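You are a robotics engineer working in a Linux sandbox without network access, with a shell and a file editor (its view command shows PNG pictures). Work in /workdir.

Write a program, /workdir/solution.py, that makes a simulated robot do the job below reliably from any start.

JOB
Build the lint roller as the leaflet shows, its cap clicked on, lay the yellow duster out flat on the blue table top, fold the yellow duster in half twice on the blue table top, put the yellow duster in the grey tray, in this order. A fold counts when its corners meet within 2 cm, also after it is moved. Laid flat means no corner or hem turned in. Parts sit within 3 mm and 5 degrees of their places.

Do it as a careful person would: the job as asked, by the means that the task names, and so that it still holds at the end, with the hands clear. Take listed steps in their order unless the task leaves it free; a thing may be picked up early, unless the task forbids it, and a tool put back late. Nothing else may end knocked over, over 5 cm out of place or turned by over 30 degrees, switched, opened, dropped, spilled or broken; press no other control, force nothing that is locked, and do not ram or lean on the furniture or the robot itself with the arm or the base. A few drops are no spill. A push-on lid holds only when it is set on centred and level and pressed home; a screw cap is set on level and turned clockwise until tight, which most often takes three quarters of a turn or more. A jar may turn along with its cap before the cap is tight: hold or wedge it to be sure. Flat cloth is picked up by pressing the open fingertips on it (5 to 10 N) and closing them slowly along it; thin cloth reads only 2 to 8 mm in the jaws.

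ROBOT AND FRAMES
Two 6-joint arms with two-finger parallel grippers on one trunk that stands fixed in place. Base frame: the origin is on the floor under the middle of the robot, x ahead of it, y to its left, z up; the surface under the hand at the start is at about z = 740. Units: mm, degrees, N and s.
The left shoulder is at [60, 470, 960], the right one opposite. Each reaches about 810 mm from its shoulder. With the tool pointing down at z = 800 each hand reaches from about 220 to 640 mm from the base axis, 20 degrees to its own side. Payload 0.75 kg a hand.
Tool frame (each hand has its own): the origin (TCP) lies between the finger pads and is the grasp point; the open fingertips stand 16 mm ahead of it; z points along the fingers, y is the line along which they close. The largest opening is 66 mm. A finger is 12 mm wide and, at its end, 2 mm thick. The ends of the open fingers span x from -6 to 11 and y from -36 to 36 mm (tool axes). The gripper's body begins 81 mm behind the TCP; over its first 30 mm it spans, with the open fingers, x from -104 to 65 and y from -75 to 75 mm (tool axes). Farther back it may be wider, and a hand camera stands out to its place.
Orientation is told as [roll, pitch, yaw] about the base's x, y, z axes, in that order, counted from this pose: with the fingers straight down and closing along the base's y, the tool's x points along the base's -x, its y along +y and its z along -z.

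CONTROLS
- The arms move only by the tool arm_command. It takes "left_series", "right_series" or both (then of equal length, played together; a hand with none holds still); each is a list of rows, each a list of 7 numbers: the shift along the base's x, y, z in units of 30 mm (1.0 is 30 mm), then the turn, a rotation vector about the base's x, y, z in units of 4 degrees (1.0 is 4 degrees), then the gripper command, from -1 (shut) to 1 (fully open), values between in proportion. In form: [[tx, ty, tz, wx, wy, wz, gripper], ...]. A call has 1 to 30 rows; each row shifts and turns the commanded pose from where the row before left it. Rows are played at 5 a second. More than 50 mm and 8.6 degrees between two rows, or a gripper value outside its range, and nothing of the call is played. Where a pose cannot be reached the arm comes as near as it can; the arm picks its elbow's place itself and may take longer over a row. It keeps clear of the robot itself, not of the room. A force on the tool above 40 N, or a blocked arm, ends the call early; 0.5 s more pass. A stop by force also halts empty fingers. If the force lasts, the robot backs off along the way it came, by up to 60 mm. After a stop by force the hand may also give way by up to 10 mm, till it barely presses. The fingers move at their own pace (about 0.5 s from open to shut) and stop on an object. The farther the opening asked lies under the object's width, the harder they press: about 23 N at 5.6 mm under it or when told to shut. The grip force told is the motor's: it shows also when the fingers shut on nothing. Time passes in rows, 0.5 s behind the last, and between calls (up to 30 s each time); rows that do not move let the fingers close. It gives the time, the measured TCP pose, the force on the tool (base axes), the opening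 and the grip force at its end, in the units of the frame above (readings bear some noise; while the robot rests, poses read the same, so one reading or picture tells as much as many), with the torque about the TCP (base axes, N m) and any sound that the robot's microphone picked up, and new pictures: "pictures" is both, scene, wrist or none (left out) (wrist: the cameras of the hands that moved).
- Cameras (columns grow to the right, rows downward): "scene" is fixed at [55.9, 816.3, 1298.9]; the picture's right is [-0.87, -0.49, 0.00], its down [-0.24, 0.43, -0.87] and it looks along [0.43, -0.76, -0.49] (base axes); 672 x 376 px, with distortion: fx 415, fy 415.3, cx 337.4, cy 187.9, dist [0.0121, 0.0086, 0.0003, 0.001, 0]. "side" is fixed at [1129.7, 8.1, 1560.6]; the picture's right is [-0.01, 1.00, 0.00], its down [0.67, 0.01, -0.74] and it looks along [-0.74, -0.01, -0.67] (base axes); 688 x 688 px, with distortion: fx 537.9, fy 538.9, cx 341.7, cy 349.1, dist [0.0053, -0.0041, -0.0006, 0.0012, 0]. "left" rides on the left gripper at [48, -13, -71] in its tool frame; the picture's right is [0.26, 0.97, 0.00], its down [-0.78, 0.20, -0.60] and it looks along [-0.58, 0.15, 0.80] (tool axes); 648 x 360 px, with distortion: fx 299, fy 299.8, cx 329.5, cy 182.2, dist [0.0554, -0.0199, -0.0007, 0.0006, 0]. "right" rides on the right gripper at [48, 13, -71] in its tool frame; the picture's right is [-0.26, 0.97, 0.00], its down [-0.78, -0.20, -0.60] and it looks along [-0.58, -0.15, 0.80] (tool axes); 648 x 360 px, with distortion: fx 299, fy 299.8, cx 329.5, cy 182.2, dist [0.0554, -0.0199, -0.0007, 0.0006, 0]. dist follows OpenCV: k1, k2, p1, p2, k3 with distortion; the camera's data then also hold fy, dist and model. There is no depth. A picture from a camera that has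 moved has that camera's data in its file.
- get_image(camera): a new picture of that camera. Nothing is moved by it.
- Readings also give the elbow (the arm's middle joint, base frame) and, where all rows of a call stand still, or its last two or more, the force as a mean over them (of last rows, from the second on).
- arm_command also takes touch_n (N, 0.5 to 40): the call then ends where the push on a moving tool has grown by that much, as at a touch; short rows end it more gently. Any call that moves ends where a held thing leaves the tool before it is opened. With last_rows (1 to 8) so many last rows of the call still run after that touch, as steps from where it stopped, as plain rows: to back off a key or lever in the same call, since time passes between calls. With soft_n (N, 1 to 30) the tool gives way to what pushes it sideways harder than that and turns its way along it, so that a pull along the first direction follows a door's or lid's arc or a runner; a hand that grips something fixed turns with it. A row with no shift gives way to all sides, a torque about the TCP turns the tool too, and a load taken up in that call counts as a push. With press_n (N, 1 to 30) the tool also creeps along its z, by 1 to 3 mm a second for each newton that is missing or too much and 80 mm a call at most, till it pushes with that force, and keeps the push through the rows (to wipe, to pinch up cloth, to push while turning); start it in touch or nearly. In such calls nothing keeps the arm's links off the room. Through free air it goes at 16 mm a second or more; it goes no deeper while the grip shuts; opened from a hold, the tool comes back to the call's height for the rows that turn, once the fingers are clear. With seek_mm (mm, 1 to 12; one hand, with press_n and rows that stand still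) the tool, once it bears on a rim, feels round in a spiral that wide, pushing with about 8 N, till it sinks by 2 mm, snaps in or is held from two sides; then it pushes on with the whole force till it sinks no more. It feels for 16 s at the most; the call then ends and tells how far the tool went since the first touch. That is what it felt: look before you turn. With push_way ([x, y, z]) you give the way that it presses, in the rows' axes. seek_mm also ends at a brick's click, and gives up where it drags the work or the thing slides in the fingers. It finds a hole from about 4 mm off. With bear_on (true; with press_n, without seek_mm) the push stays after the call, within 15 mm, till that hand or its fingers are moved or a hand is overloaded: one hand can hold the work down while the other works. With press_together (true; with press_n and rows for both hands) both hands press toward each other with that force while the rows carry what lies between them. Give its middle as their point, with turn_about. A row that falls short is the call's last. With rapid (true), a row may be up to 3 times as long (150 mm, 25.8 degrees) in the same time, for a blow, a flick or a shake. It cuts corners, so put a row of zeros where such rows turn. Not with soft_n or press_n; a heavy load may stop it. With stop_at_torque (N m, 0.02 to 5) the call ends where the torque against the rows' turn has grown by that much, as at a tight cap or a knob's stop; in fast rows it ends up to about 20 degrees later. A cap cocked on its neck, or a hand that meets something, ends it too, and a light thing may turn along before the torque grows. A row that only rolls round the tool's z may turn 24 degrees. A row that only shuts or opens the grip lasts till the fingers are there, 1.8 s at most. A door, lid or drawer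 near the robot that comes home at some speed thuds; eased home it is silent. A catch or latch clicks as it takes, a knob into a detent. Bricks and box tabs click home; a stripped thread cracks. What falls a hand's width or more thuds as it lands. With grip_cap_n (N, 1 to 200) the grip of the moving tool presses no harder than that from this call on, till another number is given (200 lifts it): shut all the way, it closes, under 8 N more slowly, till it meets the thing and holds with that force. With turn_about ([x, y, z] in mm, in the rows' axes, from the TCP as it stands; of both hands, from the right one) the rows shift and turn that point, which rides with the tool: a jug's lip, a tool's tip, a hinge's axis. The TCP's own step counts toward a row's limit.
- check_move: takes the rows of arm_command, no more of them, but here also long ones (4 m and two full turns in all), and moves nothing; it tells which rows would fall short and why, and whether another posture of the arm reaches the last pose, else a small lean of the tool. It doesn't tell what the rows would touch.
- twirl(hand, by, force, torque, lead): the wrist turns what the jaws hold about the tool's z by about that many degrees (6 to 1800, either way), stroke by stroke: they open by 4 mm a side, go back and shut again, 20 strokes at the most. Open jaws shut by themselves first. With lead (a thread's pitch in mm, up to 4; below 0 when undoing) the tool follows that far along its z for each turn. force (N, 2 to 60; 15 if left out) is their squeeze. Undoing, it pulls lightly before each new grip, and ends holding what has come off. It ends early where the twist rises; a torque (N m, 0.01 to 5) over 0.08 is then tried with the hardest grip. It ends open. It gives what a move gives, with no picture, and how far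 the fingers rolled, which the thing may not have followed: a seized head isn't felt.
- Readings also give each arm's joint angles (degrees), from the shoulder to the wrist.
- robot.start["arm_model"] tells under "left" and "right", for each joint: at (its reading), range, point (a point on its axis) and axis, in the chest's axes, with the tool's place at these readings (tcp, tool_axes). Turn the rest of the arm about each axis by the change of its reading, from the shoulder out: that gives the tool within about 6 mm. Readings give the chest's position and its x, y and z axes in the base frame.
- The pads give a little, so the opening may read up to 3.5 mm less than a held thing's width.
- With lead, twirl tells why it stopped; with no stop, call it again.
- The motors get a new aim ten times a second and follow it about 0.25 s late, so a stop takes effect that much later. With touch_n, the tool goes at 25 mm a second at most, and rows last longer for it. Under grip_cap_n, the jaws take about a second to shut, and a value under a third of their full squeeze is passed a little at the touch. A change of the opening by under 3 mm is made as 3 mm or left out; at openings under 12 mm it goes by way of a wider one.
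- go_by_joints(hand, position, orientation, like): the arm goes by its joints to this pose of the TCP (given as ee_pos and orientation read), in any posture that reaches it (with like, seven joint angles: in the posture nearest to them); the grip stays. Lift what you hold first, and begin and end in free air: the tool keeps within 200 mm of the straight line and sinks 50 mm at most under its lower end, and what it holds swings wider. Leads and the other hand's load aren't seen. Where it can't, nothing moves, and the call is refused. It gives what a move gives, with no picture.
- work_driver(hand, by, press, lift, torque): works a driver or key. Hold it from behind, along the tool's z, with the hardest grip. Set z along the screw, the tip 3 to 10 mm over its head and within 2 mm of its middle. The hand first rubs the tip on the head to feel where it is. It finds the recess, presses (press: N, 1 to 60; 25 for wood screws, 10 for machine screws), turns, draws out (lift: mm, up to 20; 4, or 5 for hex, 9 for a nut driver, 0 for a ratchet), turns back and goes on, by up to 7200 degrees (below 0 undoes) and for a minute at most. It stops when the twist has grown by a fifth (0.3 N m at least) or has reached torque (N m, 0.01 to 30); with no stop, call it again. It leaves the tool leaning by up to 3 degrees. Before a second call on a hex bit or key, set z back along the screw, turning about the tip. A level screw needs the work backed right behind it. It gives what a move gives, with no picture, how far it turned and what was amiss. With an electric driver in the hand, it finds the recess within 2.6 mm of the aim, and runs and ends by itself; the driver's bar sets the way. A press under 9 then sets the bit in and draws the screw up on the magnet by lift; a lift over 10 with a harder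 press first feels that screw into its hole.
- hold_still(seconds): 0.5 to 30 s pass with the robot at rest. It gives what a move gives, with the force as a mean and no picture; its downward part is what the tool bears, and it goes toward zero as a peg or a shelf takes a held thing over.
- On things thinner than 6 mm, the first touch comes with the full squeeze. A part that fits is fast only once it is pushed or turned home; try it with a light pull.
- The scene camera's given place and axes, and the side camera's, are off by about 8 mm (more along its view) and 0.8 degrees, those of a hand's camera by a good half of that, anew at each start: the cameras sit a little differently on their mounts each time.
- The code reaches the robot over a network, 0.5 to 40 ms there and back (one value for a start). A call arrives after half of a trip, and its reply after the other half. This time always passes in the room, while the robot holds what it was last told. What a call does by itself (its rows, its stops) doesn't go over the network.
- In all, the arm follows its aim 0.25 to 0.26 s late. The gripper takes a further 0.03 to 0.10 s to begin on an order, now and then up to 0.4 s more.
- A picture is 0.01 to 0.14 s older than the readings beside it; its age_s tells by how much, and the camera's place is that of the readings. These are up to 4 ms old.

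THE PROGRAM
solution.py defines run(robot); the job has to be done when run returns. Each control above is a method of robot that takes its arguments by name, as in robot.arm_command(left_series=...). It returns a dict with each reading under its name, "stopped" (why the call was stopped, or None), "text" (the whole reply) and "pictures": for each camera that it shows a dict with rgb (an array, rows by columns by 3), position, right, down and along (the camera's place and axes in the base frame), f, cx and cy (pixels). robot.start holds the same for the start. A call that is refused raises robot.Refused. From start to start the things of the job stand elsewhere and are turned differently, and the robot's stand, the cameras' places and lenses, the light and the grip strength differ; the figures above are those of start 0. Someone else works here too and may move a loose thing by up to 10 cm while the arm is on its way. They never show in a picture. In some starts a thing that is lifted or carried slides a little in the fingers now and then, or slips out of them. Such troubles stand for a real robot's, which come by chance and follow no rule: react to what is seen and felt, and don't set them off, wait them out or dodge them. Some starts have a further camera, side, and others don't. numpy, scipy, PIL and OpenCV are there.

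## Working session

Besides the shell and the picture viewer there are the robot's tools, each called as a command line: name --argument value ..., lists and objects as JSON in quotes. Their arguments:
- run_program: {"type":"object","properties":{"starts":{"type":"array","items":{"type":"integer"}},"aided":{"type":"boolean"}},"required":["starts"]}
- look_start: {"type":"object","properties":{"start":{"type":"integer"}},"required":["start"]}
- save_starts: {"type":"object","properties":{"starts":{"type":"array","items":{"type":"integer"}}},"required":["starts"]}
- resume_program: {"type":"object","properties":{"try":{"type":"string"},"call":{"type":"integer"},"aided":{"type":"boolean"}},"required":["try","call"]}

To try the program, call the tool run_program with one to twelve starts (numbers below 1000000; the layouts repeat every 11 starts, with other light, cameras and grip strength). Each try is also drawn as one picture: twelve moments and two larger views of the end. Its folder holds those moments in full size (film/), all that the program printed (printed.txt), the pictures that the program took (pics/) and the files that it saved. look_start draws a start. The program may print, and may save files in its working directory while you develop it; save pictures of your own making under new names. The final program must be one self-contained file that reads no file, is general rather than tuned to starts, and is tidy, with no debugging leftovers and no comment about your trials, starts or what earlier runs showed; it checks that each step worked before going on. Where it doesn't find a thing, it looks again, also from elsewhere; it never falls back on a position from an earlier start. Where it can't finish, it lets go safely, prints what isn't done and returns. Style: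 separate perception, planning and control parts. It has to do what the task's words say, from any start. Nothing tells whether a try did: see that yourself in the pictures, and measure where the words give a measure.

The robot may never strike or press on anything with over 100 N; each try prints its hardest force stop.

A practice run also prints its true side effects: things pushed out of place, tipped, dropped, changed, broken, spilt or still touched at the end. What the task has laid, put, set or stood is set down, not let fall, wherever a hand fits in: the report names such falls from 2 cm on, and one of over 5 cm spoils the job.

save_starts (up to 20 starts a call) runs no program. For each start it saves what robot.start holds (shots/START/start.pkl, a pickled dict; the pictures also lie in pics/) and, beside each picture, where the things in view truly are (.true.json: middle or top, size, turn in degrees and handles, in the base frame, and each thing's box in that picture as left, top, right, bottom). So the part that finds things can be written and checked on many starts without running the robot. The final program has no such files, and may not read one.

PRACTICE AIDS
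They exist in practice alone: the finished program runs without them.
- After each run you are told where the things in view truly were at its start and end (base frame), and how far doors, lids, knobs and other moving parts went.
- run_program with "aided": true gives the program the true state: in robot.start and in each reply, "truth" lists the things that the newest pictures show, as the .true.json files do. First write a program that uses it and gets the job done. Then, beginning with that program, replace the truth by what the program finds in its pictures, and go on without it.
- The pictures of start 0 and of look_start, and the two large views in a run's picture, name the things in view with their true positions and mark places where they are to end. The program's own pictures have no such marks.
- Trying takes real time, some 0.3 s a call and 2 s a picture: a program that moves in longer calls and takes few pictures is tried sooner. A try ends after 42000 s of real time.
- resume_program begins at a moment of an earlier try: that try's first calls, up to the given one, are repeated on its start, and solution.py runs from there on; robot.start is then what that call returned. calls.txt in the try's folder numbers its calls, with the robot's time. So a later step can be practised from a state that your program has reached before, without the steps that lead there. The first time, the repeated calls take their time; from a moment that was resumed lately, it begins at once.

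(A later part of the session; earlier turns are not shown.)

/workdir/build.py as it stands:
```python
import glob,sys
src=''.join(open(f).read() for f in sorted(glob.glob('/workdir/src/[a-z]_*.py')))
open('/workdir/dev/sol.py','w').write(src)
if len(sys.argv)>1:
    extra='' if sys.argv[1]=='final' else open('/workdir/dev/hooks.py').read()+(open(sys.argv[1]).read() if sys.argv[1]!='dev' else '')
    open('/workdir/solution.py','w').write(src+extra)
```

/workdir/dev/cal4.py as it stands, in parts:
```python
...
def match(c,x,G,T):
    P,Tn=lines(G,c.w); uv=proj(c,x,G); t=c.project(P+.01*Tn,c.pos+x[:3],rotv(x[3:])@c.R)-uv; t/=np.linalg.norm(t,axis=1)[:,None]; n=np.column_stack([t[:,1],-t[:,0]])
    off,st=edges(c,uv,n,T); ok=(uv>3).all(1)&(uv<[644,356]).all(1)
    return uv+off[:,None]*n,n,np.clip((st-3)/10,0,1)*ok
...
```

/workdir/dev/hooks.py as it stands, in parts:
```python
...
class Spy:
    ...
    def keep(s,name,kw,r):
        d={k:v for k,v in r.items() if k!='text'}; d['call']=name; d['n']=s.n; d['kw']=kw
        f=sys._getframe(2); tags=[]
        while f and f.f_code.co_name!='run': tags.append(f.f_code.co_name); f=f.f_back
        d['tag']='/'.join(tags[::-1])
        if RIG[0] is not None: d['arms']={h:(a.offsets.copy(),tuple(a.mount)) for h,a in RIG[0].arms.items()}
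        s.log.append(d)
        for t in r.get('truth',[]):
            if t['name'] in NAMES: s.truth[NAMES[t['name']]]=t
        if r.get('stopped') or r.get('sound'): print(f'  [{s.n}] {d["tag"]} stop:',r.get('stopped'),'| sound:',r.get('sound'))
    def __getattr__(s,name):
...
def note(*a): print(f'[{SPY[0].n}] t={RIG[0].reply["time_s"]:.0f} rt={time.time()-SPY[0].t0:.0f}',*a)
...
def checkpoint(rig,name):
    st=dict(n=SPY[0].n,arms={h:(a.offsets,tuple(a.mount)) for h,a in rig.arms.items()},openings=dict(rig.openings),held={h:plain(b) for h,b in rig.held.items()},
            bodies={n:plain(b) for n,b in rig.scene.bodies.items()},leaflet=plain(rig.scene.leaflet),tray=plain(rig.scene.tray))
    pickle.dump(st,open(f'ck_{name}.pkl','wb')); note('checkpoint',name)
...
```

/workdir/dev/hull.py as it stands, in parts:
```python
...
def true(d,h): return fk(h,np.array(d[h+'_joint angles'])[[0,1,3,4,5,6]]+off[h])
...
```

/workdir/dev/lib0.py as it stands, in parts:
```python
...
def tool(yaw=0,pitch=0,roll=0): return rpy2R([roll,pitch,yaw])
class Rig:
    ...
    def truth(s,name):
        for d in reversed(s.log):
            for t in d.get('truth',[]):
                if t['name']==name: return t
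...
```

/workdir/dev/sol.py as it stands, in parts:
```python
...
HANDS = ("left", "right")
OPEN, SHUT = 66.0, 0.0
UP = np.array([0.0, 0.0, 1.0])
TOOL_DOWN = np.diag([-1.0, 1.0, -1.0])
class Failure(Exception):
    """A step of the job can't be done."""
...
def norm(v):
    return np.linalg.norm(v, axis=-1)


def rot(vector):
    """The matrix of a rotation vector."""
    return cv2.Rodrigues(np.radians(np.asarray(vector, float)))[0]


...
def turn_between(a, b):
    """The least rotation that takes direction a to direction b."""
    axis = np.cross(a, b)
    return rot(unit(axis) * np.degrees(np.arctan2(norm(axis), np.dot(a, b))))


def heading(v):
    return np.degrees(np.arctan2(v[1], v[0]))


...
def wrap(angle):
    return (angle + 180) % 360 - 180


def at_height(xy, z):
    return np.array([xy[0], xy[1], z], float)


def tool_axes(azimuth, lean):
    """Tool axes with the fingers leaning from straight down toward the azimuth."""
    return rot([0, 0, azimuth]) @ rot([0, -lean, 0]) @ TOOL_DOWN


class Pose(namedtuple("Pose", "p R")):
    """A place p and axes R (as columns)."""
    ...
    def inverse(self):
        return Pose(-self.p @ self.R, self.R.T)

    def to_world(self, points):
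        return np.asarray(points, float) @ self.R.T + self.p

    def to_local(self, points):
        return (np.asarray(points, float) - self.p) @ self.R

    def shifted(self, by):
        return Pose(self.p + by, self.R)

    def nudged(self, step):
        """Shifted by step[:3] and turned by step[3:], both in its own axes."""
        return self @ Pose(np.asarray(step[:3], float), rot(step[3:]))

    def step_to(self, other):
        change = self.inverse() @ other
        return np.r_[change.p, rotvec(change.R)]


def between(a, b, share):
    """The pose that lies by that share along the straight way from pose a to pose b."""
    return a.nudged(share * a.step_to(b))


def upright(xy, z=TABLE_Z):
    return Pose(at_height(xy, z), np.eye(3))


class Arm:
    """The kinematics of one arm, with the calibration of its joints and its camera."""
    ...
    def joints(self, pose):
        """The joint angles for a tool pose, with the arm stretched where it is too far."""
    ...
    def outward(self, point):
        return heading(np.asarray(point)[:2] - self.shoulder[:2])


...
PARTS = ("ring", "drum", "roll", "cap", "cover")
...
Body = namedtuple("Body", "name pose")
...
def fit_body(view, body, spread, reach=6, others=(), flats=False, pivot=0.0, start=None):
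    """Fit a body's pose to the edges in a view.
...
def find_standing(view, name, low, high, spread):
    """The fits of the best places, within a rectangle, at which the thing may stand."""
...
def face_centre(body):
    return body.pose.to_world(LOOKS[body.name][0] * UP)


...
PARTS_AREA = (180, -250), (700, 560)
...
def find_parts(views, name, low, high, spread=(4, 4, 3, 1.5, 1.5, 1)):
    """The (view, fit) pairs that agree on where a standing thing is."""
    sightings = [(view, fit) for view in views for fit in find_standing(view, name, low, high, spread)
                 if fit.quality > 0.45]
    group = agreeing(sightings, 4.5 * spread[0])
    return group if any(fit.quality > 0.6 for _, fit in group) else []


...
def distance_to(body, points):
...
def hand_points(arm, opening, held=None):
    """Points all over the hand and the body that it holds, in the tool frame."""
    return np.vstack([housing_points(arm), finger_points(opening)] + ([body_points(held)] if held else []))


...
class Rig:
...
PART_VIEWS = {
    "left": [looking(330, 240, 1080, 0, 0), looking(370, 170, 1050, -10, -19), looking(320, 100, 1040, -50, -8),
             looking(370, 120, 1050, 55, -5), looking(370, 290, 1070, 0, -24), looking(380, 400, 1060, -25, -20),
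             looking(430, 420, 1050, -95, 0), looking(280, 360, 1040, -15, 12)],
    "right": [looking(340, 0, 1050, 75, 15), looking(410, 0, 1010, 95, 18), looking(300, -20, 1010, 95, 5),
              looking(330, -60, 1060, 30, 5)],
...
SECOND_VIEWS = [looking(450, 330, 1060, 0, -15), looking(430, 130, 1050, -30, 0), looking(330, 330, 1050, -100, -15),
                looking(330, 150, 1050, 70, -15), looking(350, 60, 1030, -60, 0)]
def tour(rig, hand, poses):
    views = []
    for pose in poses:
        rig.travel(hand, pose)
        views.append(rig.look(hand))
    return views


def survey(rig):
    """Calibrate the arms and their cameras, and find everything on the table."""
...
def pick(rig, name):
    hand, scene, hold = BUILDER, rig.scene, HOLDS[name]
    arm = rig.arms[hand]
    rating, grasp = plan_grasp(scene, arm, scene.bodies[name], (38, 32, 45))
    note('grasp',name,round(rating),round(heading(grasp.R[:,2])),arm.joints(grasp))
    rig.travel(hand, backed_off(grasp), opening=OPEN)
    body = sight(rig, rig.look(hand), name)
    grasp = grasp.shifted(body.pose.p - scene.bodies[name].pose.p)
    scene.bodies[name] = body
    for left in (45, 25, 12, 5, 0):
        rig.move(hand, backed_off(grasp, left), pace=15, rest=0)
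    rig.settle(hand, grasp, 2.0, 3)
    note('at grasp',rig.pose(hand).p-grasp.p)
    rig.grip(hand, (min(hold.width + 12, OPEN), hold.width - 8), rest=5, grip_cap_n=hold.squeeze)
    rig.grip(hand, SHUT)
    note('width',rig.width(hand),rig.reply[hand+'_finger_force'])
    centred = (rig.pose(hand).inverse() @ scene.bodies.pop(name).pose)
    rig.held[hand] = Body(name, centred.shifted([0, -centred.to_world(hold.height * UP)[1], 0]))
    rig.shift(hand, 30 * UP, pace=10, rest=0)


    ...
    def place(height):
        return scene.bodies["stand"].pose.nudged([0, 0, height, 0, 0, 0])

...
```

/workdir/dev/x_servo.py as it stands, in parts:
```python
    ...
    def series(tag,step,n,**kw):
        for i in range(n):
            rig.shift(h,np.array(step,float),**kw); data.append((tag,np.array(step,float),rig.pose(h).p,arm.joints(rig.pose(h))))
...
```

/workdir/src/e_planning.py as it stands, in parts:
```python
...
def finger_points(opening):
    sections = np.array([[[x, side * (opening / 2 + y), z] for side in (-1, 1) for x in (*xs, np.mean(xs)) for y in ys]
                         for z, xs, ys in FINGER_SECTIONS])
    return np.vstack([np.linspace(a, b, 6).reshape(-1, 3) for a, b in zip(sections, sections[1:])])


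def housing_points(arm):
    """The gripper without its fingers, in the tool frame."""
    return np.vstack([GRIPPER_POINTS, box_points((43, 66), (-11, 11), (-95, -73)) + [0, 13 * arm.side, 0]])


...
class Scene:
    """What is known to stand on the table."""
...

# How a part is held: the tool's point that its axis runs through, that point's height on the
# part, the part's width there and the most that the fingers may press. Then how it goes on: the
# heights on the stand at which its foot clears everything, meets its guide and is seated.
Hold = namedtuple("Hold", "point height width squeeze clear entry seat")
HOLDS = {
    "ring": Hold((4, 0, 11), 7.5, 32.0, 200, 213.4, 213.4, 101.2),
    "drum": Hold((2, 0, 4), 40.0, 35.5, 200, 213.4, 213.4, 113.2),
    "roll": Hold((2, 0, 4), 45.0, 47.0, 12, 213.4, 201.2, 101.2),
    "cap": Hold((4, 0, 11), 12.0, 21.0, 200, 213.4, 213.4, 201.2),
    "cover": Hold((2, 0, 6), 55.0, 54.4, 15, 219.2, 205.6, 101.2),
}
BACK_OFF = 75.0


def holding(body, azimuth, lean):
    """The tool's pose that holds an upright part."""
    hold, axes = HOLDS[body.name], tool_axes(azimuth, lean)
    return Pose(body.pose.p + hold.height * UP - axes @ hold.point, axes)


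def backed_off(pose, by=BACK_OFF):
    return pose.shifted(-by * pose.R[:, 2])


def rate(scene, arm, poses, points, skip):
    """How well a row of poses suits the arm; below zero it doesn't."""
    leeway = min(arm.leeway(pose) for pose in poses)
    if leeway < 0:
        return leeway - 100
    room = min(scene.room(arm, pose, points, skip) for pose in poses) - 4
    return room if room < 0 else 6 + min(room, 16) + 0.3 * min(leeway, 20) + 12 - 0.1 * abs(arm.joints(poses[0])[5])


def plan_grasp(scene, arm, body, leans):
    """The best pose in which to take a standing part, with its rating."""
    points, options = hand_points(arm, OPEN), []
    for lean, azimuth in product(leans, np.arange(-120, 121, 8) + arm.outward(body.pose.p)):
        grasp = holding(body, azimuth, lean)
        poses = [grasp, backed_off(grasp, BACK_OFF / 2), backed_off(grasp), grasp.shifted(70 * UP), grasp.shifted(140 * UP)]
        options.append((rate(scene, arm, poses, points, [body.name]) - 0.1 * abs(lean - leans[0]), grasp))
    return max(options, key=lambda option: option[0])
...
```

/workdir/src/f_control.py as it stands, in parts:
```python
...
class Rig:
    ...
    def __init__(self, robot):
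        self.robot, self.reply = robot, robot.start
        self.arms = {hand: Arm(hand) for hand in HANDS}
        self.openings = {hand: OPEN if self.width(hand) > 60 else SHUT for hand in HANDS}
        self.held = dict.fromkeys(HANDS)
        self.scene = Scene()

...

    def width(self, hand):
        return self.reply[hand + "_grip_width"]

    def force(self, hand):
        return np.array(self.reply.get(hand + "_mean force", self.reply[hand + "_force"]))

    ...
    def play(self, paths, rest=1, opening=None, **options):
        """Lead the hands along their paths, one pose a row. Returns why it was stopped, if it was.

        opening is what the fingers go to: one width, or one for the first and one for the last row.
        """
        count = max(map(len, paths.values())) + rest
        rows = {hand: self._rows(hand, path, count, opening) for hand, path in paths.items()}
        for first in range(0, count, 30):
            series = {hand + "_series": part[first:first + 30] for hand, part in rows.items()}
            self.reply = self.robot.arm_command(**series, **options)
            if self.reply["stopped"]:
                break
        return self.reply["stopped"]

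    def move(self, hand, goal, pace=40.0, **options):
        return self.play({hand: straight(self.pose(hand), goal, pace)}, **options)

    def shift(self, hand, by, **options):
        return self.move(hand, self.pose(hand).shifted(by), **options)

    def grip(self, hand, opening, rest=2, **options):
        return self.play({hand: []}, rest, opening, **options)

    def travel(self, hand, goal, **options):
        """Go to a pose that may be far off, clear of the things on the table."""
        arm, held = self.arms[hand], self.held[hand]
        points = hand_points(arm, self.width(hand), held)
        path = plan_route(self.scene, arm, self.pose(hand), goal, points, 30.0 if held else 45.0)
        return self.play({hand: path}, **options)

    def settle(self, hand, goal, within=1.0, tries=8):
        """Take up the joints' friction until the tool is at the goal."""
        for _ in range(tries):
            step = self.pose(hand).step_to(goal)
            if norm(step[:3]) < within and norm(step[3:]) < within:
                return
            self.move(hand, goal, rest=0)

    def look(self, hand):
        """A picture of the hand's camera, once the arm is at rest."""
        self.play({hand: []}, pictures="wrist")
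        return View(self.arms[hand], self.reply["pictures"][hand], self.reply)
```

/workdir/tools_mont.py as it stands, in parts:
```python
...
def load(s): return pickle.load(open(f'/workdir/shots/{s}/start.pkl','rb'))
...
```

View /workdir/view/m.png

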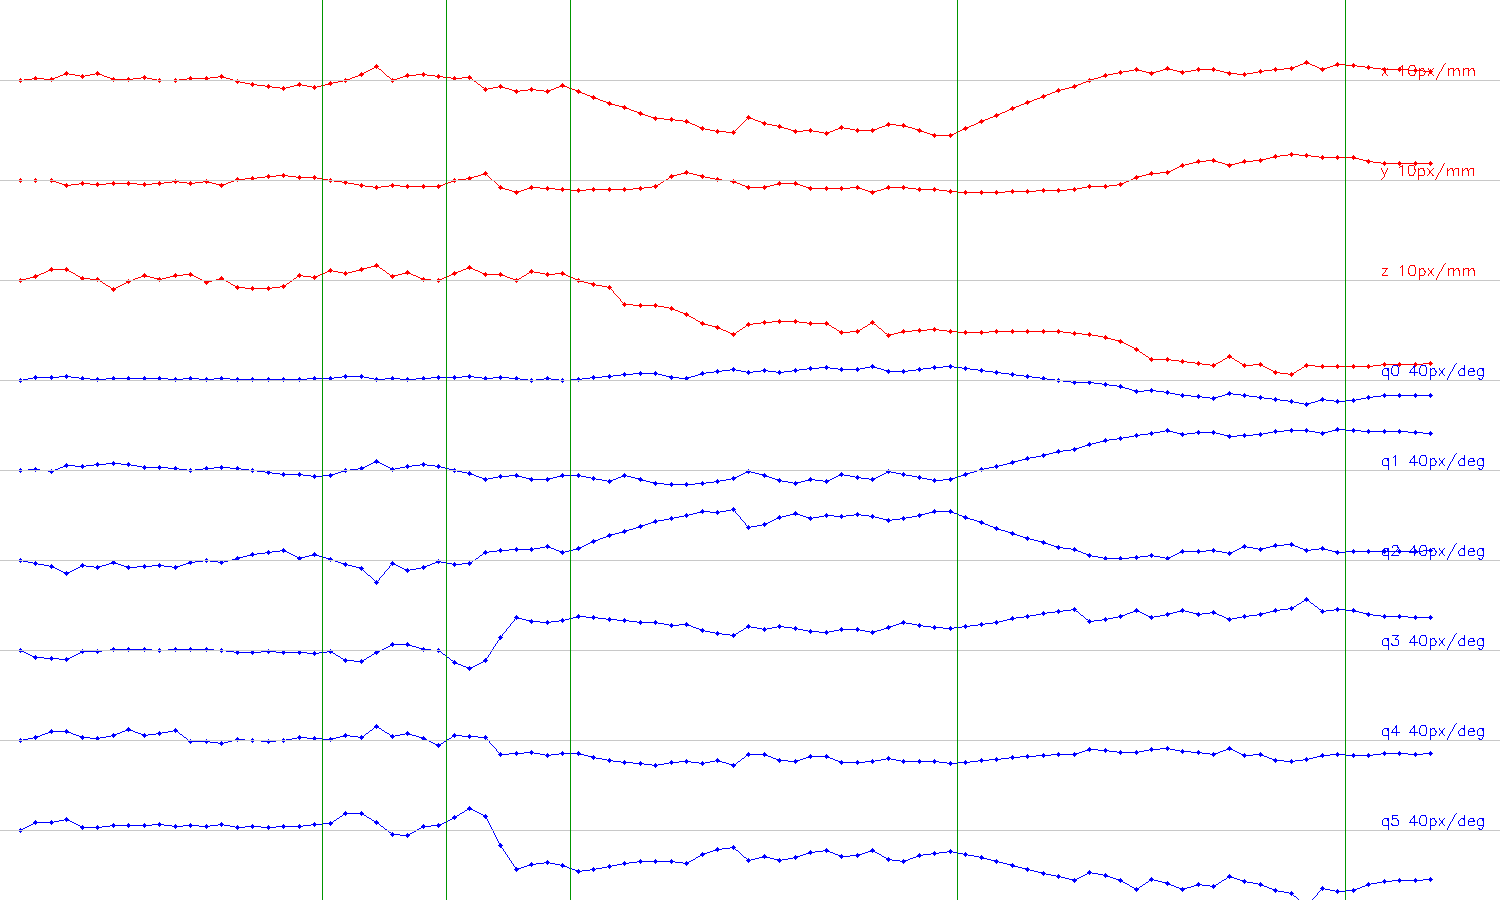

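```bash
cd /workdir && python3 - <<'E'
s=open('src/e_planning.py').read()
i=s.index('# How a part is held')
s=s[:i]+'''# How a part is held: the tool's point that its axis runs through, that point's height on the
# part, the part's width there, the most that the fingers may press, and the leans to choose from.
Hold = namedtuple("Hold", "point height width squeeze leans")
HOLDS = {
    "ring": Hold((4, 0, 11), 7.5, 32.0, 200, (36, 42, 48)),
    "drum": Hold((2, 0, 4), 36.0, 35.5, 200, (30, 36, 44, 24)),
    "roll": Hold((2, 0, 4), 36.0, 47.0, 14, (33, 38, 45)),
    "cap": Hold((4, 0, 11), 12.0, 21.0, 200, (28, 36, 44, 20)),
    "cover": Hold((2, 0, 6), 40.0, 54.4, 16, (38, 44, 50)),
}
# The heights on the stand at which a part's foot clears everything, meets its guide and is seated.
Seat = namedtuple("Seat", "clear entry home")
SEATS = {"ring": Seat(213.4, 213.4, 101.2), "drum": Seat(213.4, 213.4, 113.2), "roll": Seat(213.4, 201.2, 101.2),
         "cap": Seat(213.4, 213.4, 201.8), "cover": Seat(220.0, 206.0, 101.2)}
BACK_OFF = 75.0
HOVER = 25.0


def holding(body, azimuth, lean):
    """The tool's pose that holds an upright part."""
    hold, axes = HOLDS[body.name], tool_axes(azimuth, lean)
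    return Pose(body.pose.p + hold.height * UP - axes @ hold.point, axes)


def carrying(held, place, azimuth):
    """The tool's pose that brings a held body to a place, with the fingers toward the azimuth."""
    axes = TOOL_DOWN @ turn_between(held.pose.R[:, 2], -UP)
    axes = turn_between(UP, place.R[:, 2]) @ rot([0, 0, azimuth + 90 - heading(axes[:, 1])]) @ axes
    return Pose(place.p - axes @ held.pose.p, axes)


def backed_off(pose, by=BACK_OFF):
    return pose.shifted(-by * pose.R[:, 2])


def on_stand(scene, height):
    return scene.bodies["stand"].pose.nudged([0, 0, height, 0, 0, 0])


def rate(scene, arm, poses, touched):
    """How well a row of poses suits the open hand, whose fingers may touch some things; below zero it doesn't."""
    leeway = min(arm.leeway(pose) for pose in poses)
    if leeway < 0:
        return leeway - 100
    housing, fingers = housing_points(arm), finger_points(OPEN)
    room = min(min(scene.room(arm, pose, housing), scene.room(arm, pose, fingers, touched)) for pose in poses) - 4
    if room < 0:
        return room
    return 18 + min(room, 16) + 0.3 * min(leeway, 15) - 0.1 * abs(arm.joints(poses[0])[5])


def plan_placing(scene, arm, held):
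    """The rating of the best azimuth at which to lower a held part onto the stand, and that azimuth."""
    seat, options = SEATS[held.name], []
    built = ("stand", *PARTS[:PARTS.index(held.name)])
    for azimuth in np.arange(-96, 97, 12) + arm.outward(scene.bodies["stand"].pose.p):
        first, last = (carrying(held, on_stand(scene, height), azimuth) for height in (seat.clear + HOVER, seat.home))
        options.append((rate(scene, arm, [last, backed_off(last), between(first, last, 0.5), first], built), azimuth))
    return max(options)


def plan_grasp(scene, arm, body):
    """The rating of the best pose in which to take a standing part to the stand, and that pose."""
    options, leans = [], HOLDS[body.name].leans
    for lean in leans:
        placing, _ = plan_placing(scene, arm, Body(body.name, holding(body, 0, lean).inverse() @ body.pose))
        for azimuth in np.arange(-136, 137, 8) + arm.outward(body.pose.p):
            grasp = holding(body, azimuth, lean)
            poses = [grasp, backed_off(grasp, BACK_OFF / 2), backed_off(grasp), grasp.shifted(70 * UP),
                     grasp.shifted(140 * UP)]
            rating = rate(scene, arm, poses, [body.name]) + 5 * min(placing, 0)
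            options.append((rating - 0.3 * abs(lean - leans[0]) * (rating > 0), grasp))
    return max(options, key=lambda option: option[0])
'''
open('src/e_planning.py','w').write(s)

s=open('src/f_control.py').read()
s=s.replace('''        self.held = dict.fromkeys(HANDS)
''','''        self.aims = {hand: self._told_place(hand) for hand in HANDS}
        self.held = dict.fromkeys(HANDS)
        self.heard = []
''')
s=s.replace('''    def width(self, hand):''','''    def _told_place(self, hand):
        return np.array(self.reply[hand + "_ee_pos"], float)

    def strain(self, hand):
        """How far the command lies from the tool: the soft joints push in proportion to it."""
        return self.aims[hand] - self._told_place(hand)

    def width(self, hand):''')
s=s.replace('''            if self.reply["stopped"]:
                break
''','''            self.heard.append(str(self.reply.get("heard", "")))
            for hand in paths:
                self.aims[hand] = self.aims[hand] + 30 * np.sum(series[hand + "_series"], 0)[:3]
                if self.reply["stopped"] or "press_n" in options:
                    self.aims[hand] = self._told_place(hand)
            if self.reply["stopped"]:
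                break
''')
open('src/f_control.py','w').write(s)
s=open('dev/hooks.py').read()
s=s.replace("r.get('sound')","r.get('heard')")
open('dev/hooks.py','w').write(s)
E
cat > src/h_roller.py <<'E'


# ======================================================================================
# The job: the lint roller
# ======================================================================================

BUILDER = "left"


def others_than(scene, *names):
    return [body for name, body in scene.bodies.items() if name not in names]


def sight(scene, view, name):
    """A standing part as the view shows it at or near its known place, or None."""
    known = scene.bodies[name]
    near = find_standing(view, name, known.pose.p[:2] - 60, known.pose.p[:2] + 60, (3, 3, 2, 1, 1, 1))
    fits = [fit_body(view, body, (2, 2, 1.5, 0.5, 0.5, 1), 5, others_than(scene, name))
            for body in [known] + [fit.body for fit in near if fit.quality > 0.5]]
    best = max(fits, key=lambda fit: fit.quality * (len(fit.match.points) >= 25))
    note('sight',name,[(round(f.quality,2),len(f.match.points)) for f in fits],best.body.pose.p-known.pose.p)
    if best.quality < 0.55 or len(best.match.points) < 25:
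        return None
    return Body(name, Pose(best.body.pose.p, np.eye(3)))


def still_there(scene, view, name):
    fit = fit_body(view, scene.bodies[name], (2, 2, 1.5, 0.5, 0.5, 1), 4, others_than(scene, name))
    return fit.quality > 0.65 and len(fit.match.points) >= 30


def find_again(rig, names):
    """Look round until each of the loose parts is seen at its known place or found elsewhere."""
    scene, views, missing = rig.scene, [], set(names)
    poses = PART_VIEWS[BUILDER][4:] + PART_VIEWS[BUILDER][:4] + SECOND_VIEWS
    for pose in poses:
        views += tour(rig, BUILDER, [pose])
        missing -= {name for name in missing if name in scene.bodies and still_there(scene, views[-1], name)}
        for name in sorted(missing) if len(views) >= 3 else ():
            pairs = find_parts(views, name, *PARTS_AREA)
            if len(pairs) >= 2:
                scene.bodies[name] = Body(name, upright(np.median([face_centre(fit.body) for _, fit in pairs], 0)))
                missing.remove(name)
                note('found',name,scene.bodies[name].pose.p,len(pairs))
        if not missing:
            return
    raise Failure("can't find the " + " and the ".join(sorted(missing)) + " standing on the table")


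def reach_for(rig, name):
    """Bring the open fingers before a part, as seen from there. Returns the pose that holds it."""
    scene = rig.scene
    for _ in range(5):
        rating, grasp = plan_grasp(scene, rig.arms[BUILDER], scene.bodies[name])
        note('grasp',name,round(rating),round(heading(grasp.R[:,2])),rig.arms[BUILDER].joints(grasp))
        if rating < -3:
            raise Failure(f"there is no room to take the {name}")
        rig.travel(BUILDER, backed_off(grasp), opening=OPEN)
        body = sight(scene, rig.look(BUILDER), name)
        if body is None:
            find_again(rig, [name])
            continue
        moved = body.pose.p - scene.bodies[name].pose.p
        scene.bodies[name] = body
        if norm(moved) < 7:
            return grasp.shifted(moved)
    raise Failure(f"the {name} doesn't stay in view")


def pick(rig, name):
    """Take a part off the table. Returns whether it is in the fingers."""
    hold = HOLDS[name]
    grasp = reach_for(rig, name)
    for left in (45, 25, 12, 5, 0):
        rig.move(BUILDER, backed_off(grasp, left), pace=15, rest=0)
    rig.settle(BUILDER, grasp, 1.5, 4)
    note('at grasp',rig.pose(BUILDER).p-grasp.p)
    rig.grip(BUILDER, (min(hold.width + 12, OPEN), hold.width - 8), rest=5, grip_cap_n=hold.squeeze)
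    rig.grip(BUILDER, SHUT)
    note('width',rig.width(BUILDER),rig.reply['left_finger_force'])
    if abs(rig.width(BUILDER) - hold.width) > 4:
        let_go(rig)
        return False
    in_hand = rig.pose(BUILDER).inverse() @ rig.scene.bodies.pop(name).pose
    rig.held[BUILDER] = Body(name, in_hand.shifted([0, -in_hand.to_world(hold.height * UP)[1], 0]))
    rig.shift(BUILDER, 25 * UP, pace=8, rest=0)
    return True


def let_go(rig):
    rig.grip(BUILDER, (rig.width(BUILDER), min(rig.width(BUILDER) + 18, OPEN)), rest=3, grip_cap_n=200)
    rig.held[BUILDER] = None
    rig.move(BUILDER, backed_off(rig.pose(BUILDER)), pace=15, opening=OPEN)


def check_held(rig, view):
    """Bring the held part's pose in the hand up to date. Returns the part as it is now."""
    held = rig.held[BUILDER]
    expected = Body(held.name, view.tool @ held.pose)
    fit = fit_body(view, expected, (2, 2, 2, 3, 3, 1), 7, pivot=HOLDS[held.name].height)
    note('held',round(fit.quality,2),expected.pose.step_to(fit.body.pose), 'tilt',fit.body.pose.R[:2,2]*57.3,rig.width(BUILDER))
    if fit.quality < 0.5:
        return expected
    rig.held[BUILDER] = Body(held.name, view.tool.inverse() @ fit.body.pose)
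    return fit.body


def check_stand(scene, view, trust, carried=()):
    """Bring the handle's pose up to date; it has a little play in its holder."""
    spread = trust * np.array([1, 1, 0.6, 0.25, 0.25, 1])
    fit = fit_body(view, scene.bodies["stand"], spread, 6, [*others_than(scene, "stand"), *carried], pivot=200)
    note('stand',round(fit.quality,2),len(fit.match.points),fit.body.pose.to_world(213*UP)-scene.bodies['stand'].pose.to_world(213*UP),'tilt',fit.body.pose.R[:2,2]*57.3)
    if fit.quality > 0.6:
        scene.bodies["stand"] = fit.body


class Fitting:
    """Lowers the held part along the stand's axis onto its seat."""

    # Where to aim, along and across the view, when the part doesn't go in at once.
    AIMS = [(0, 0), (0, 0), (1.5, 0), (-1.5, 0), (0, 1.5), (0, -1.5), (3, 0), (-3, 0), (0, 0)]

    def __init__(self, rig):
        self.rig, self.scene = rig, rig.scene
        self.name = rig.held[BUILDER].name
        self.seat = SEATS[self.name]
        _, self.azimuth = plan_placing(self.scene, rig.arms[BUILDER], rig.held[BUILDER])
        self.level = rot([0, 0, self.azimuth])
        self.aim = np.zeros(3)
        self.free_strain = rig.strain(BUILDER)
        note('placing',round(_),round(self.azimuth))

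    def goal(self, height):
        return carrying(self.rig.held[BUILDER], on_stand(self.scene, height), self.azimuth)

    def foot(self):
        """The part's foot in the stand's frame."""
        return self.scene.bodies["stand"].pose.to_local((self.rig.pose(BUILDER) @ self.rig.held[BUILDER].pose).p)

    def push(self):
        """How far the command has gone on down without the tool."""
        return (self.free_strain - self.rig.strain(BUILDER))[2]

    def step(self, down, gain):
        """Go down a little, and take back a share of the error to the side."""
        x, y, _ = self.foot() - self.aim
        self.rig.shift(BUILDER, self.scene.bodies["stand"].pose.R @ [-gain * x, -gain * y, -down], pace=6, rest=0)
        self.trace.append(self.foot())

    def ease(self, rise=0.0):
        self.rig.shift(BUILDER, self.free_strain - self.rig.strain(BUILDER) + rise * UP, pace=8, rest=0)

    def arrive(self):
        """Come to the stand by way of a place from which it shows beside the part."""
        aside = 0 if self.name in ("ring", "cap") else 70
        lookouts = [self.goal(self.seat.clear + HOVER).shifted(self.level @ [-100, y, 0]) for y in (aside, -aside)]
        self.rig.travel(BUILDER, max(lookouts, key=lambda pose: min(self.rig.arms[BUILDER].leeway(pose), 0)))
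        view = self.rig.look(BUILDER)
        check_stand(self.scene, view, 1.5, [check_held(self.rig, view)])

    def line_up(self):
        """Look at the part above the stand, then bring it just over its guide."""
        self.rig.move(BUILDER, self.goal(self.seat.clear + HOVER + 8), pace=20)
        self.rig.move(BUILDER, self.goal(self.seat.clear + HOVER), pace=4, rest=0)
        view = self.rig.look(BUILDER)
        check_stand(self.scene, view, 0.8, [check_held(self.rig, view)])
        self.rig.move(BUILDER, self.goal(self.seat.clear + HOVER - 5), rest=0)
        for _ in range(24):
            gap = self.foot()[2] - self.seat.entry - 3
            if gap < 1.5 and norm((self.foot() - self.aim)[:2]) < 0.7:
                break
            self.step(np.clip(0.4 * gap, -1, 4), 0.6)
        self.free_strain = self.rig.strain(BUILDER)

    def enter(self):
        """Returns whether the part has gone onto its guide."""
        while self.push() < 11:
            self.step(2, 0.3)
            if self.foot()[2] < self.seat.entry - (10 if self.name == "cover" else 5.5):
                return True
        self.ease(8)
        return False

    def slide(self):
        """Go down until the part is stopped."""
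        while self.push() < 9 and self.foot()[2] > self.seat.home - 4:
            self.step(np.clip(self.foot()[2] - self.seat.home - 3, 3, 15), 0.3)
        self.ease(-2)

    def click(self):
        """Press the cap home. Returns whether it was heard to click."""
        self.rig.heard.clear()
        while not any(word in sound for sound in self.rig.heard for word in ("snap", "click")):
            if self.push() > 60 or self.rig.force(BUILDER)[2] > 33:
                self.ease()
                return False
            self.step(3, 0.7)
        note('clicked',self.push(),self.rig.force(BUILDER))
        self.ease(-2)
        return True

    def run(self):
        """Returns whether the part is on its seat, as far as the hand can feel."""
        self.arrive()
        for along, across in self.AIMS:
            self.trace=[]
            self.aim = self.level @ [along, across, 0]
            self.line_up()
            note('lined',len(self.trace),self.foot()); self.trace=[]
            ok=self.enter(); note('enter',ok,*self.trace)
            if ok:
                self.aim = self.foot()
                self.trace=[]
                ok=self.click() if self.name == "cap" else self.slide()
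                note('slide',*self.trace[::2],self.foot())
                return ok
        return False


def put_on(rig, name):
    scene = rig.scene
    Fitting(rig).run()
    let_go(rig)
    scene.bodies[name] = Body(name, on_stand(scene, SEATS[name].home))
    view = rig.look(BUILDER)
    check_stand(scene, view, 1.5)
    fit = fit_body(view, Body(name, on_stand(scene, SEATS[name].home)), (1, 1, 3, 0.5, 0.5, 1), 7, others_than(scene, name))
    note('seated',round(fit.quality,2),len(fit.match.points),on_stand(scene, SEATS[name].home).step_to(fit.body.pose))


def build_roller(rig):
    for index, name in enumerate(PARTS):
        for attempt in range(4):
            if index or attempt:
                find_again(rig, PARTS[index:])
            if pick(rig, name):
                break
        put_on(rig, name)
        checkpoint(rig,name); print({n:(t['centre'],t['tilt']) for n,t in SPY[0].truth.items() if n in ('stand',name)})
E
cat > dev/x_build.py <<'E'
def main(rig,spy):
    survey(rig); checkpoint(rig,'survey')
    build_roller(rig)
E
python3 build.py dev/x_build.py; cd dev; cat > t5.py <<'E'
from v import *; from sol import *; import json,time
NAMES={'lint roller handle':'stand','bearing ring':'ring','roller drum':'drum','fresh lint roll':'roll','roller end cap':'cap','roller cover':'cover'}
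for s in range(11):
    T={t['name']:t for k in list(range(s,20,11)) for f in glob.glob(f'/workdir/shots/{k}/pics/*.true.json') for t in json.load(open(f))['things']}
    sc=Scene(); sc.bodies={n:Body(n,upright(T[k]['centre'])) for k,n in NAMES.items() if k in T}
    if 'leaflet' in T:
        R=rot([0,0,T['leaflet']['yaw']+90]); sc.leaflet=Pose(at_height(T['leaflet']['centre'],740)-93*R[:,0],R)
    arm=Arm('left'); out=[]; t0=time.time()
    for n in PARTS:
        if n not in sc.bodies: continue
        r,g=plan_grasp(sc,arm,sc.bodies[n]); held=Body(n,g.inverse()@sc.bodies.pop(n).pose)
        r2,az=plan_placing(sc,arm,held); sc.bodies[n]=Body(n,on_stand(sc,SEATS[n].home))
        out.append(f"{n} {r:.0f} az{wrap(heading(g.R[:,2])-arm.outward(g.p)):.0f} l{np.degrees(np.arccos(-g.R[2,2])):.0f} | {r2:.0f} az{az-arm.outward(sc.bodies['stand'].pose.p):.0f}")
    print(s,'; '.join(out),round(time.time()-t0))
E
python3 t5.py
```

```text
0 ring 13 az-88 l36 | 29 az-36; drum 28 az48 l30 | 37 az0; roll 20 az88 l45 | 28 az-36; cap 23 az-88 l28 | 38 az0; cover 20 az-80 l50 | 27 az-36 9
1 ring 27 az-48 l36 | 30 az-36; drum 27 az80 l30 | 37 az0; roll 20 az-72 l45 | 29 az36; cap 26 az-64 l28 | 38 az0; cover 20 az80 l50 | 28 az36 9
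2 ring 16 az56 l42 | 29 az36; drum 32 az-8 l24 | 38 az0; roll 23 az-48 l33 | 33 az0; cap 15 az40 l20 | 38 az0; cover 21 az80 l50 | 28 az36 8
3 ring 23 az-89 l36 | 29 az36; drum 27 az56 l30 | 37 az0; roll 21 az72 l45 | 28 az36; cap 24 az-112 l28 | 38 az0; cover 23 az-56 l50 | 27 az36 8
4 ring 30 az40 l36 | 29 az36; drum 27 az-64 l30 | 36 az0; roll 21 az-80 l45 | 28 az36; cap 26 az32 l28 | 38 az0; cover 15 az-105 l50 | 27 az36 9
5 ring 24 az-112 l36 | 28 az36; drum 7 az32 l24 | 38 az0; roll 20 az88 l45 | 27 az36; cap 19 az-128 l28 | 38 az0; cover 20 az-80 l50 | 26 az48 9
6 ring 24 az120 l36 | 28 az36; drum 25 az88 l30 | 36 az0; roll 18 az104 l33 | 27 az12; cap 29 az56 l28 | 38 az0; cover 19 az-89 l50 | 27 az48 9
7 ring 28 az40 l36 | 30 az-24; drum 27 az56 l30 | 38 az0; roll 19 az-88 l45 | 29 az-36; cap 28 az-56 l28 | 38 az0; cover 21 az-72 l50 | 28 az-36 8
8 ring 25 az-72 l36 | 30 az36; drum 23 az80 l30 | 37 az0; roll 17 az-80 l33 | 32 az0; cap 29 az24 l20 | 38 az0; cover 20 az80 l50 | 28 az36 8
9 ring 22 az-89 l36 | 30 az36; drum 25 az112 l30 | 37 az0; roll 25 az-32 l33 | 32 az0; cap 26 az-64 l28 | 38 az0; cover 18 az-97 l50 | 28 az36 8
10 ring 28 az48 l36 | 29 az36; drum 29 az48 l30 | 37 az0; roll 24 az40 l33 | 31 az0; cap 28 az-56 l28 | 38 az0; cover 18 az-97 l50 | 27 az36 8
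```

```bash
cd /workdir && python3 - <<'E'
s=open('src/e_planning.py').read()
s=s.replace('''    housing, fingers = housing_points(arm), finger_points(OPEN)
    room = min(min(scene.room(arm, pose, housing), scene.room(arm, pose, fingers, touched)) for pose in poses) - 4
''','''    points = hand_points(arm, OPEN)
    room = min(scene.room(arm, pose, points, touched) for pose in poses) - 4
''').replace("suits the open hand, whose fingers may touch some things; below zero it doesn't.","suits the open hand, apart from the things it works on; below zero it doesn't.")
open('src/e_planning.py','w').write(s)
E
python3 build.py dev/x_build.py; cd dev; python3 - <<'E'
from sol import *
a=Arm('left'); H=housing_points(a)
for n,h in HOLDS.items():
    b=Body(n,upright((0,0))); st=Body('stand',upright((0,0),740-SEATS[n].home))
    print(n,[(l,round(distance_to(b,holding(b,0,l).to_world(H)).min()),round(distance_to(st,holding(b,0,l).to_world(H)).min()),round(holding(b,0,l).to_world(H)[:,2].min()-740),round(holding(b,0,l).to_world(finger_points(30))[:,2].min()-740,1)) for l in h.leans])
E
python3 t5.py
```

```text
ring [(36, 74, 19, 39, np.float64(1.2)), (42, 73, 29, 28, np.float64(1.1)), (48, 72, 36, 18, np.float64(1.1))]
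drum [(30, 26, 26, 71, np.float64(22.8)), (36, 28, 31, 61, np.float64(22.8)), (44, 30, 38, 47, np.float64(23.1)), (24, 25, 22, 80, np.float64(22.9))]
roll [(33, 14, 23, 66, np.float64(22.8)), (38, 15, 30, 57, np.float64(22.9)), (45, 21, 37, 45, np.float64(23.2))]
cap [(28, 77, 88, 57, np.float64(5.9)), (36, 76, 87, 44, np.float64(5.7)), (44, 76, 86, 29, np.float64(5.6)), (20, 78, 88, 70, np.float64(6.3))]
cover [(38, 9, 32, 63, np.float64(28.5)), (44, 13, 39, 52, np.float64(28.6)), (50, 19, 46, 42, np.float64(28.8))]
0 ring 13 az-88 l36 | 30 az36; drum 28 az48 l30 | 37 az0; roll 25 az-56 l33 | 35 az0; cap 23 az-88 l28 | 38 az0; cover 26 az-56 l38 | 30 az-36 5
1 ring 27 az-48 l36 | 30 az36; drum 27 az80 l30 | 37 az0; roll 25 az-64 l33 | 35 az0; cap 26 az-64 l28 | 38 az0; cover 26 az-56 l38 | 31 az-36 5
2 ring 16 az56 l42 | 29 az36; drum 32 az-8 l24 | 38 az0; roll 28 az-48 l33 | 36 az0; cap 15 az40 l20 | 38 az0; cover 26 az-48 l38 | 31 az-24 4
3 ring 23 az-89 l36 | 30 az-36; drum 27 az56 l30 | 37 az0; roll 27 az48 l33 | 35 az0; cap 24 az-112 l28 | 38 az0; cover 29 az-40 l38 | 30 az36 5
4 ring 30 az40 l36 | 30 az-36; drum 27 az-64 l30 | 36 az0; roll 26 az-56 l33 | 34 az0; cap 26 az32 l28 | 38 az0; cover 22 az-89 l38 | 30 az36 5
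5 ring 24 az-112 l36 | 28 az36; drum 7 az32 l24 | 38 az0; roll 25 az64 l33 | 30 az36; cap 19 az-128 l28 | 38 az0; cover 25 az-56 l38 | 29 az36 5
6 ring 24 az120 l36 | 29 az36; drum 25 az88 l30 | 36 az0; roll 23 az112 l33 | 31 az-12; cap 29 az56 l28 | 38 az0; cover 25 az-64 l38 | 30 az36 5
7 ring 28 az40 l36 | 31 az24; drum 27 az56 l30 | 38 az0; roll 24 az-64 l33 | 36 az0; cap 28 az-56 l28 | 38 az0; cover 27 az-48 l38 | 34 az0 5
8 ring 25 az-72 l36 | 31 az36; drum 23 az80 l30 | 37 az0; roll 23 az-80 l33 | 35 az0; cap 29 az24 l20 | 38 az0; cover 25 az56 l38 | 31 az-36 5
9 ring 22 az-89 l36 | 31 az-36; drum 25 az112 l30 | 37 az0; roll 31 az-32 l33 | 35 az0; cap 26 az-64 l28 | 38 az0; cover 24 az-72 l38 | 31 az-36 5
10 ring 28 az48 l36 | 30 az36; drum 29 az48 l30 | 37 az0; roll 30 az40 l33 | 35 az0; cap 28 az-56 l28 | 38 az0; cover 24 az-72 l38 | 30 az-36 5
```

run_program --starts '[0,2,5]' --aided true

```text
start 0: the program ran to its end; ended at 367 s after 322 calls; force stops 0; side effects: none; picture: runs/012_start0/film.png
truly, at the start (base frame, mm): roller drum middle [359.0, 143.0, 784.0], turned 127.0 degrees; bearing ring middle [234.0, 122.0, 746.0], turned 3.0 degrees; fresh lint roll middle [332.0, 284.0, 790.0], turned -126.0 degrees; roller cover middle [460.0, 396.0, 802.0], turned -13.0 degrees; roller end cap middle [259.0, 361.0, 749.0], turned 2.0 degrees; yellow duster middle [444.0, -84.0, 762.0], its own corners [[485.0, 10.0, 771.0], [437.0, -81.0, 741.0], [375.0, -159.0, 743.0], [514.0, -82.0, 759.0]], 18% lying open; blue table top top [560.0, -45.0, 740.0], turned -90.0 degrees; tray top [390.0, -390.0, 744.0], turned -90.0 degrees; lint roller handle middle [490.0, 225.0, 849.0], turned -90.0 degrees; grey tray middle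 [390.0, -390.0, 755.0], turned -90.0 degrees; leaflet middle [701.0, 298.0, 873.0], turned -74.0 degrees
truly, at the end (base frame, mm): roller drum middle [489.0, 225.0, 897.0], turned 83.0 degrees; bearing ring middle [489.0, 225.0, 847.0], turned 161.0 degrees; fresh lint roll middle [293.0, 296.0, 764.0], turned -103.0 degrees; roller cover middle [489.0, 227.0, 903.0], turned -118.0 degrees; roller end cap middle [490.0, 225.0, 951.0], turned 88.0 degrees; yellow duster middle [444.0, -84.0, 762.0], its own corners [[485.0, 10.0, 771.0], [437.0, -81.0, 741.0], [375.0, -159.0, 743.0], [514.0, -82.0, 759.0]], 18% lying open; blue table top top [560.0, -45.0, 740.0], turned -90.0 degrees; tray top [390.0, -390.0, 744.0], turned -90.0 degrees; lint roller handle middle [490.0, 225.0, 849.0], turned -91.0 degrees; leaflet middle [701.0, 298.0, 873.0], turned -74.0 degrees; grey tray middle [390.0, -390.0, 755.0], turned -90.0 degrees

start 2: the program ran to its end; ended at 508 s after 502 calls; force stops 0; side effects: none; picture: runs/012_start2/film.png
truly, at the start (base frame, mm): roller drum middle [417.0, 47.0, 784.0], turned 107.0 degrees; bearing ring middle [592.0, 145.0, 746.0], turned -58.0 degrees; fresh lint roll middle [532.0, 341.0, 790.0], turned 6.0 degrees; roller cover middle [389.0, 171.0, 802.0], turned 59.0 degrees; roller end cap middle [491.0, 131.0, 749.0], turned -148.0 degrees; yellow duster middle [489.0, -119.0, 763.0], its own corners [[559.0, -13.0, 761.0], [481.0, -103.0, 741.0], [383.0, -135.0, 741.0], [559.0, -143.0, 760.0]], 20% lying open; blue table top top [610.0, -45.0, 740.0], turned -90.0 degrees; tray top [440.0, -390.0, 744.0], turned -90.0 degrees; lint roller handle middle [540.0, 225.0, 849.0], turned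 -90.0 degrees
truly, at the end (base frame, mm): roller drum middle [540.0, 225.0, 897.0], turned 135.0 degrees; bearing ring middle [540.0, 225.0, 847.0], turned -74.0 degrees; fresh lint roll middle [540.0, 225.0, 891.0], turned 40.0 degrees; roller cover middle [541.0, 225.0, 903.0], turned 121.0 degrees; roller end cap middle [540.0, 225.0, 951.0], turned -170.0 degrees; yellow duster middle [489.0, -119.0, 763.0], its own corners [[559.0, -13.0, 761.0], [481.0, -103.0, 741.0], [383.0, -135.0, 741.0], [559.0, -143.0, 760.0]], 20% lying open; blue table top top [610.0, -45.0, 740.0], turned -90.0 degrees; tray top [440.0, -390.0, 744.0], turned -90.0 degrees; lint roller handle middle [540.0, 225.0, 849.0], turned -92.0 degrees; leaflet middle [735.0, 359.0, 873.0], turned -92.0 degrees; grey tray middle [440.0, -390.0, 755.0], turned -90.0 degrees

start 5: the program ran to its end; ended at 412 s after 370 calls; force stops 0; side effects: none; picture: runs/012_start5/film.png
truly, at the start (base frame, mm): roller drum middle [413.0, 390.0, 784.0], turned 163.0 degrees; bearing ring middle [302.0, 156.0, 746.0], turned 130.0 degrees; fresh lint roll middle [336.0, 308.0, 790.0], turned -88.0 degrees; roller cover middle [456.0, 469.0, 802.0], turned -41.0 degrees; roller end cap middle [225.0, 356.0, 749.0], turned 158.0 degrees; yellow duster middle [383.0, -14.0, 761.0], its own corners [[452.0, 73.0, 748.0], [373.0, -22.0, 741.0], [281.0, -45.0, 742.0], [448.0, -35.0, 749.0]], 18% lying open; blue table top top [510.0, 5.0, 740.0], turned -90.0 degrees; tray top [340.0, -340.0, 744.0], turned -90.0 degrees; lint roller handle middle [440.0, 275.0, 849.0], turned -90.0 degrees; leaflet middle [637.0, 366.0, 873.0], turned -99.0 degrees; grey tray middle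 [340.0, -340.0, 755.0], turned -90.0 degrees
truly, at the end (base frame, mm): roller drum middle [439.0, 275.0, 897.0], turned 152.0 degrees; bearing ring middle [440.0, 275.0, 847.0], turned -55.0 degrees; fresh lint roll middle [439.0, 275.0, 891.0], turned -6.0 degrees; roller cover middle [440.0, 275.0, 903.0], turned 25.0 degrees; roller end cap middle [440.0, 275.0, 951.0], turned -76.0 degrees; yellow duster middle [383.0, -14.0, 761.0], its own corners [[452.0, 73.0, 748.0], [373.0, -22.0, 741.0], [281.0, -45.0, 742.0], [448.0, -35.0, 749.0]], 18% lying open; blue table top top [510.0, 5.0, 740.0], turned -90.0 degrees; tray top [340.0, -340.0, 744.0], turned -90.0 degrees; lint roller handle middle [440.0, 275.0, 849.0], turned -90.0 degrees; leaflet middle [637.0, 366.0, 873.0], turned -99.0 degrees; grey tray middle [340.0, -340.0, 755.0], turned -90.0 degrees
```

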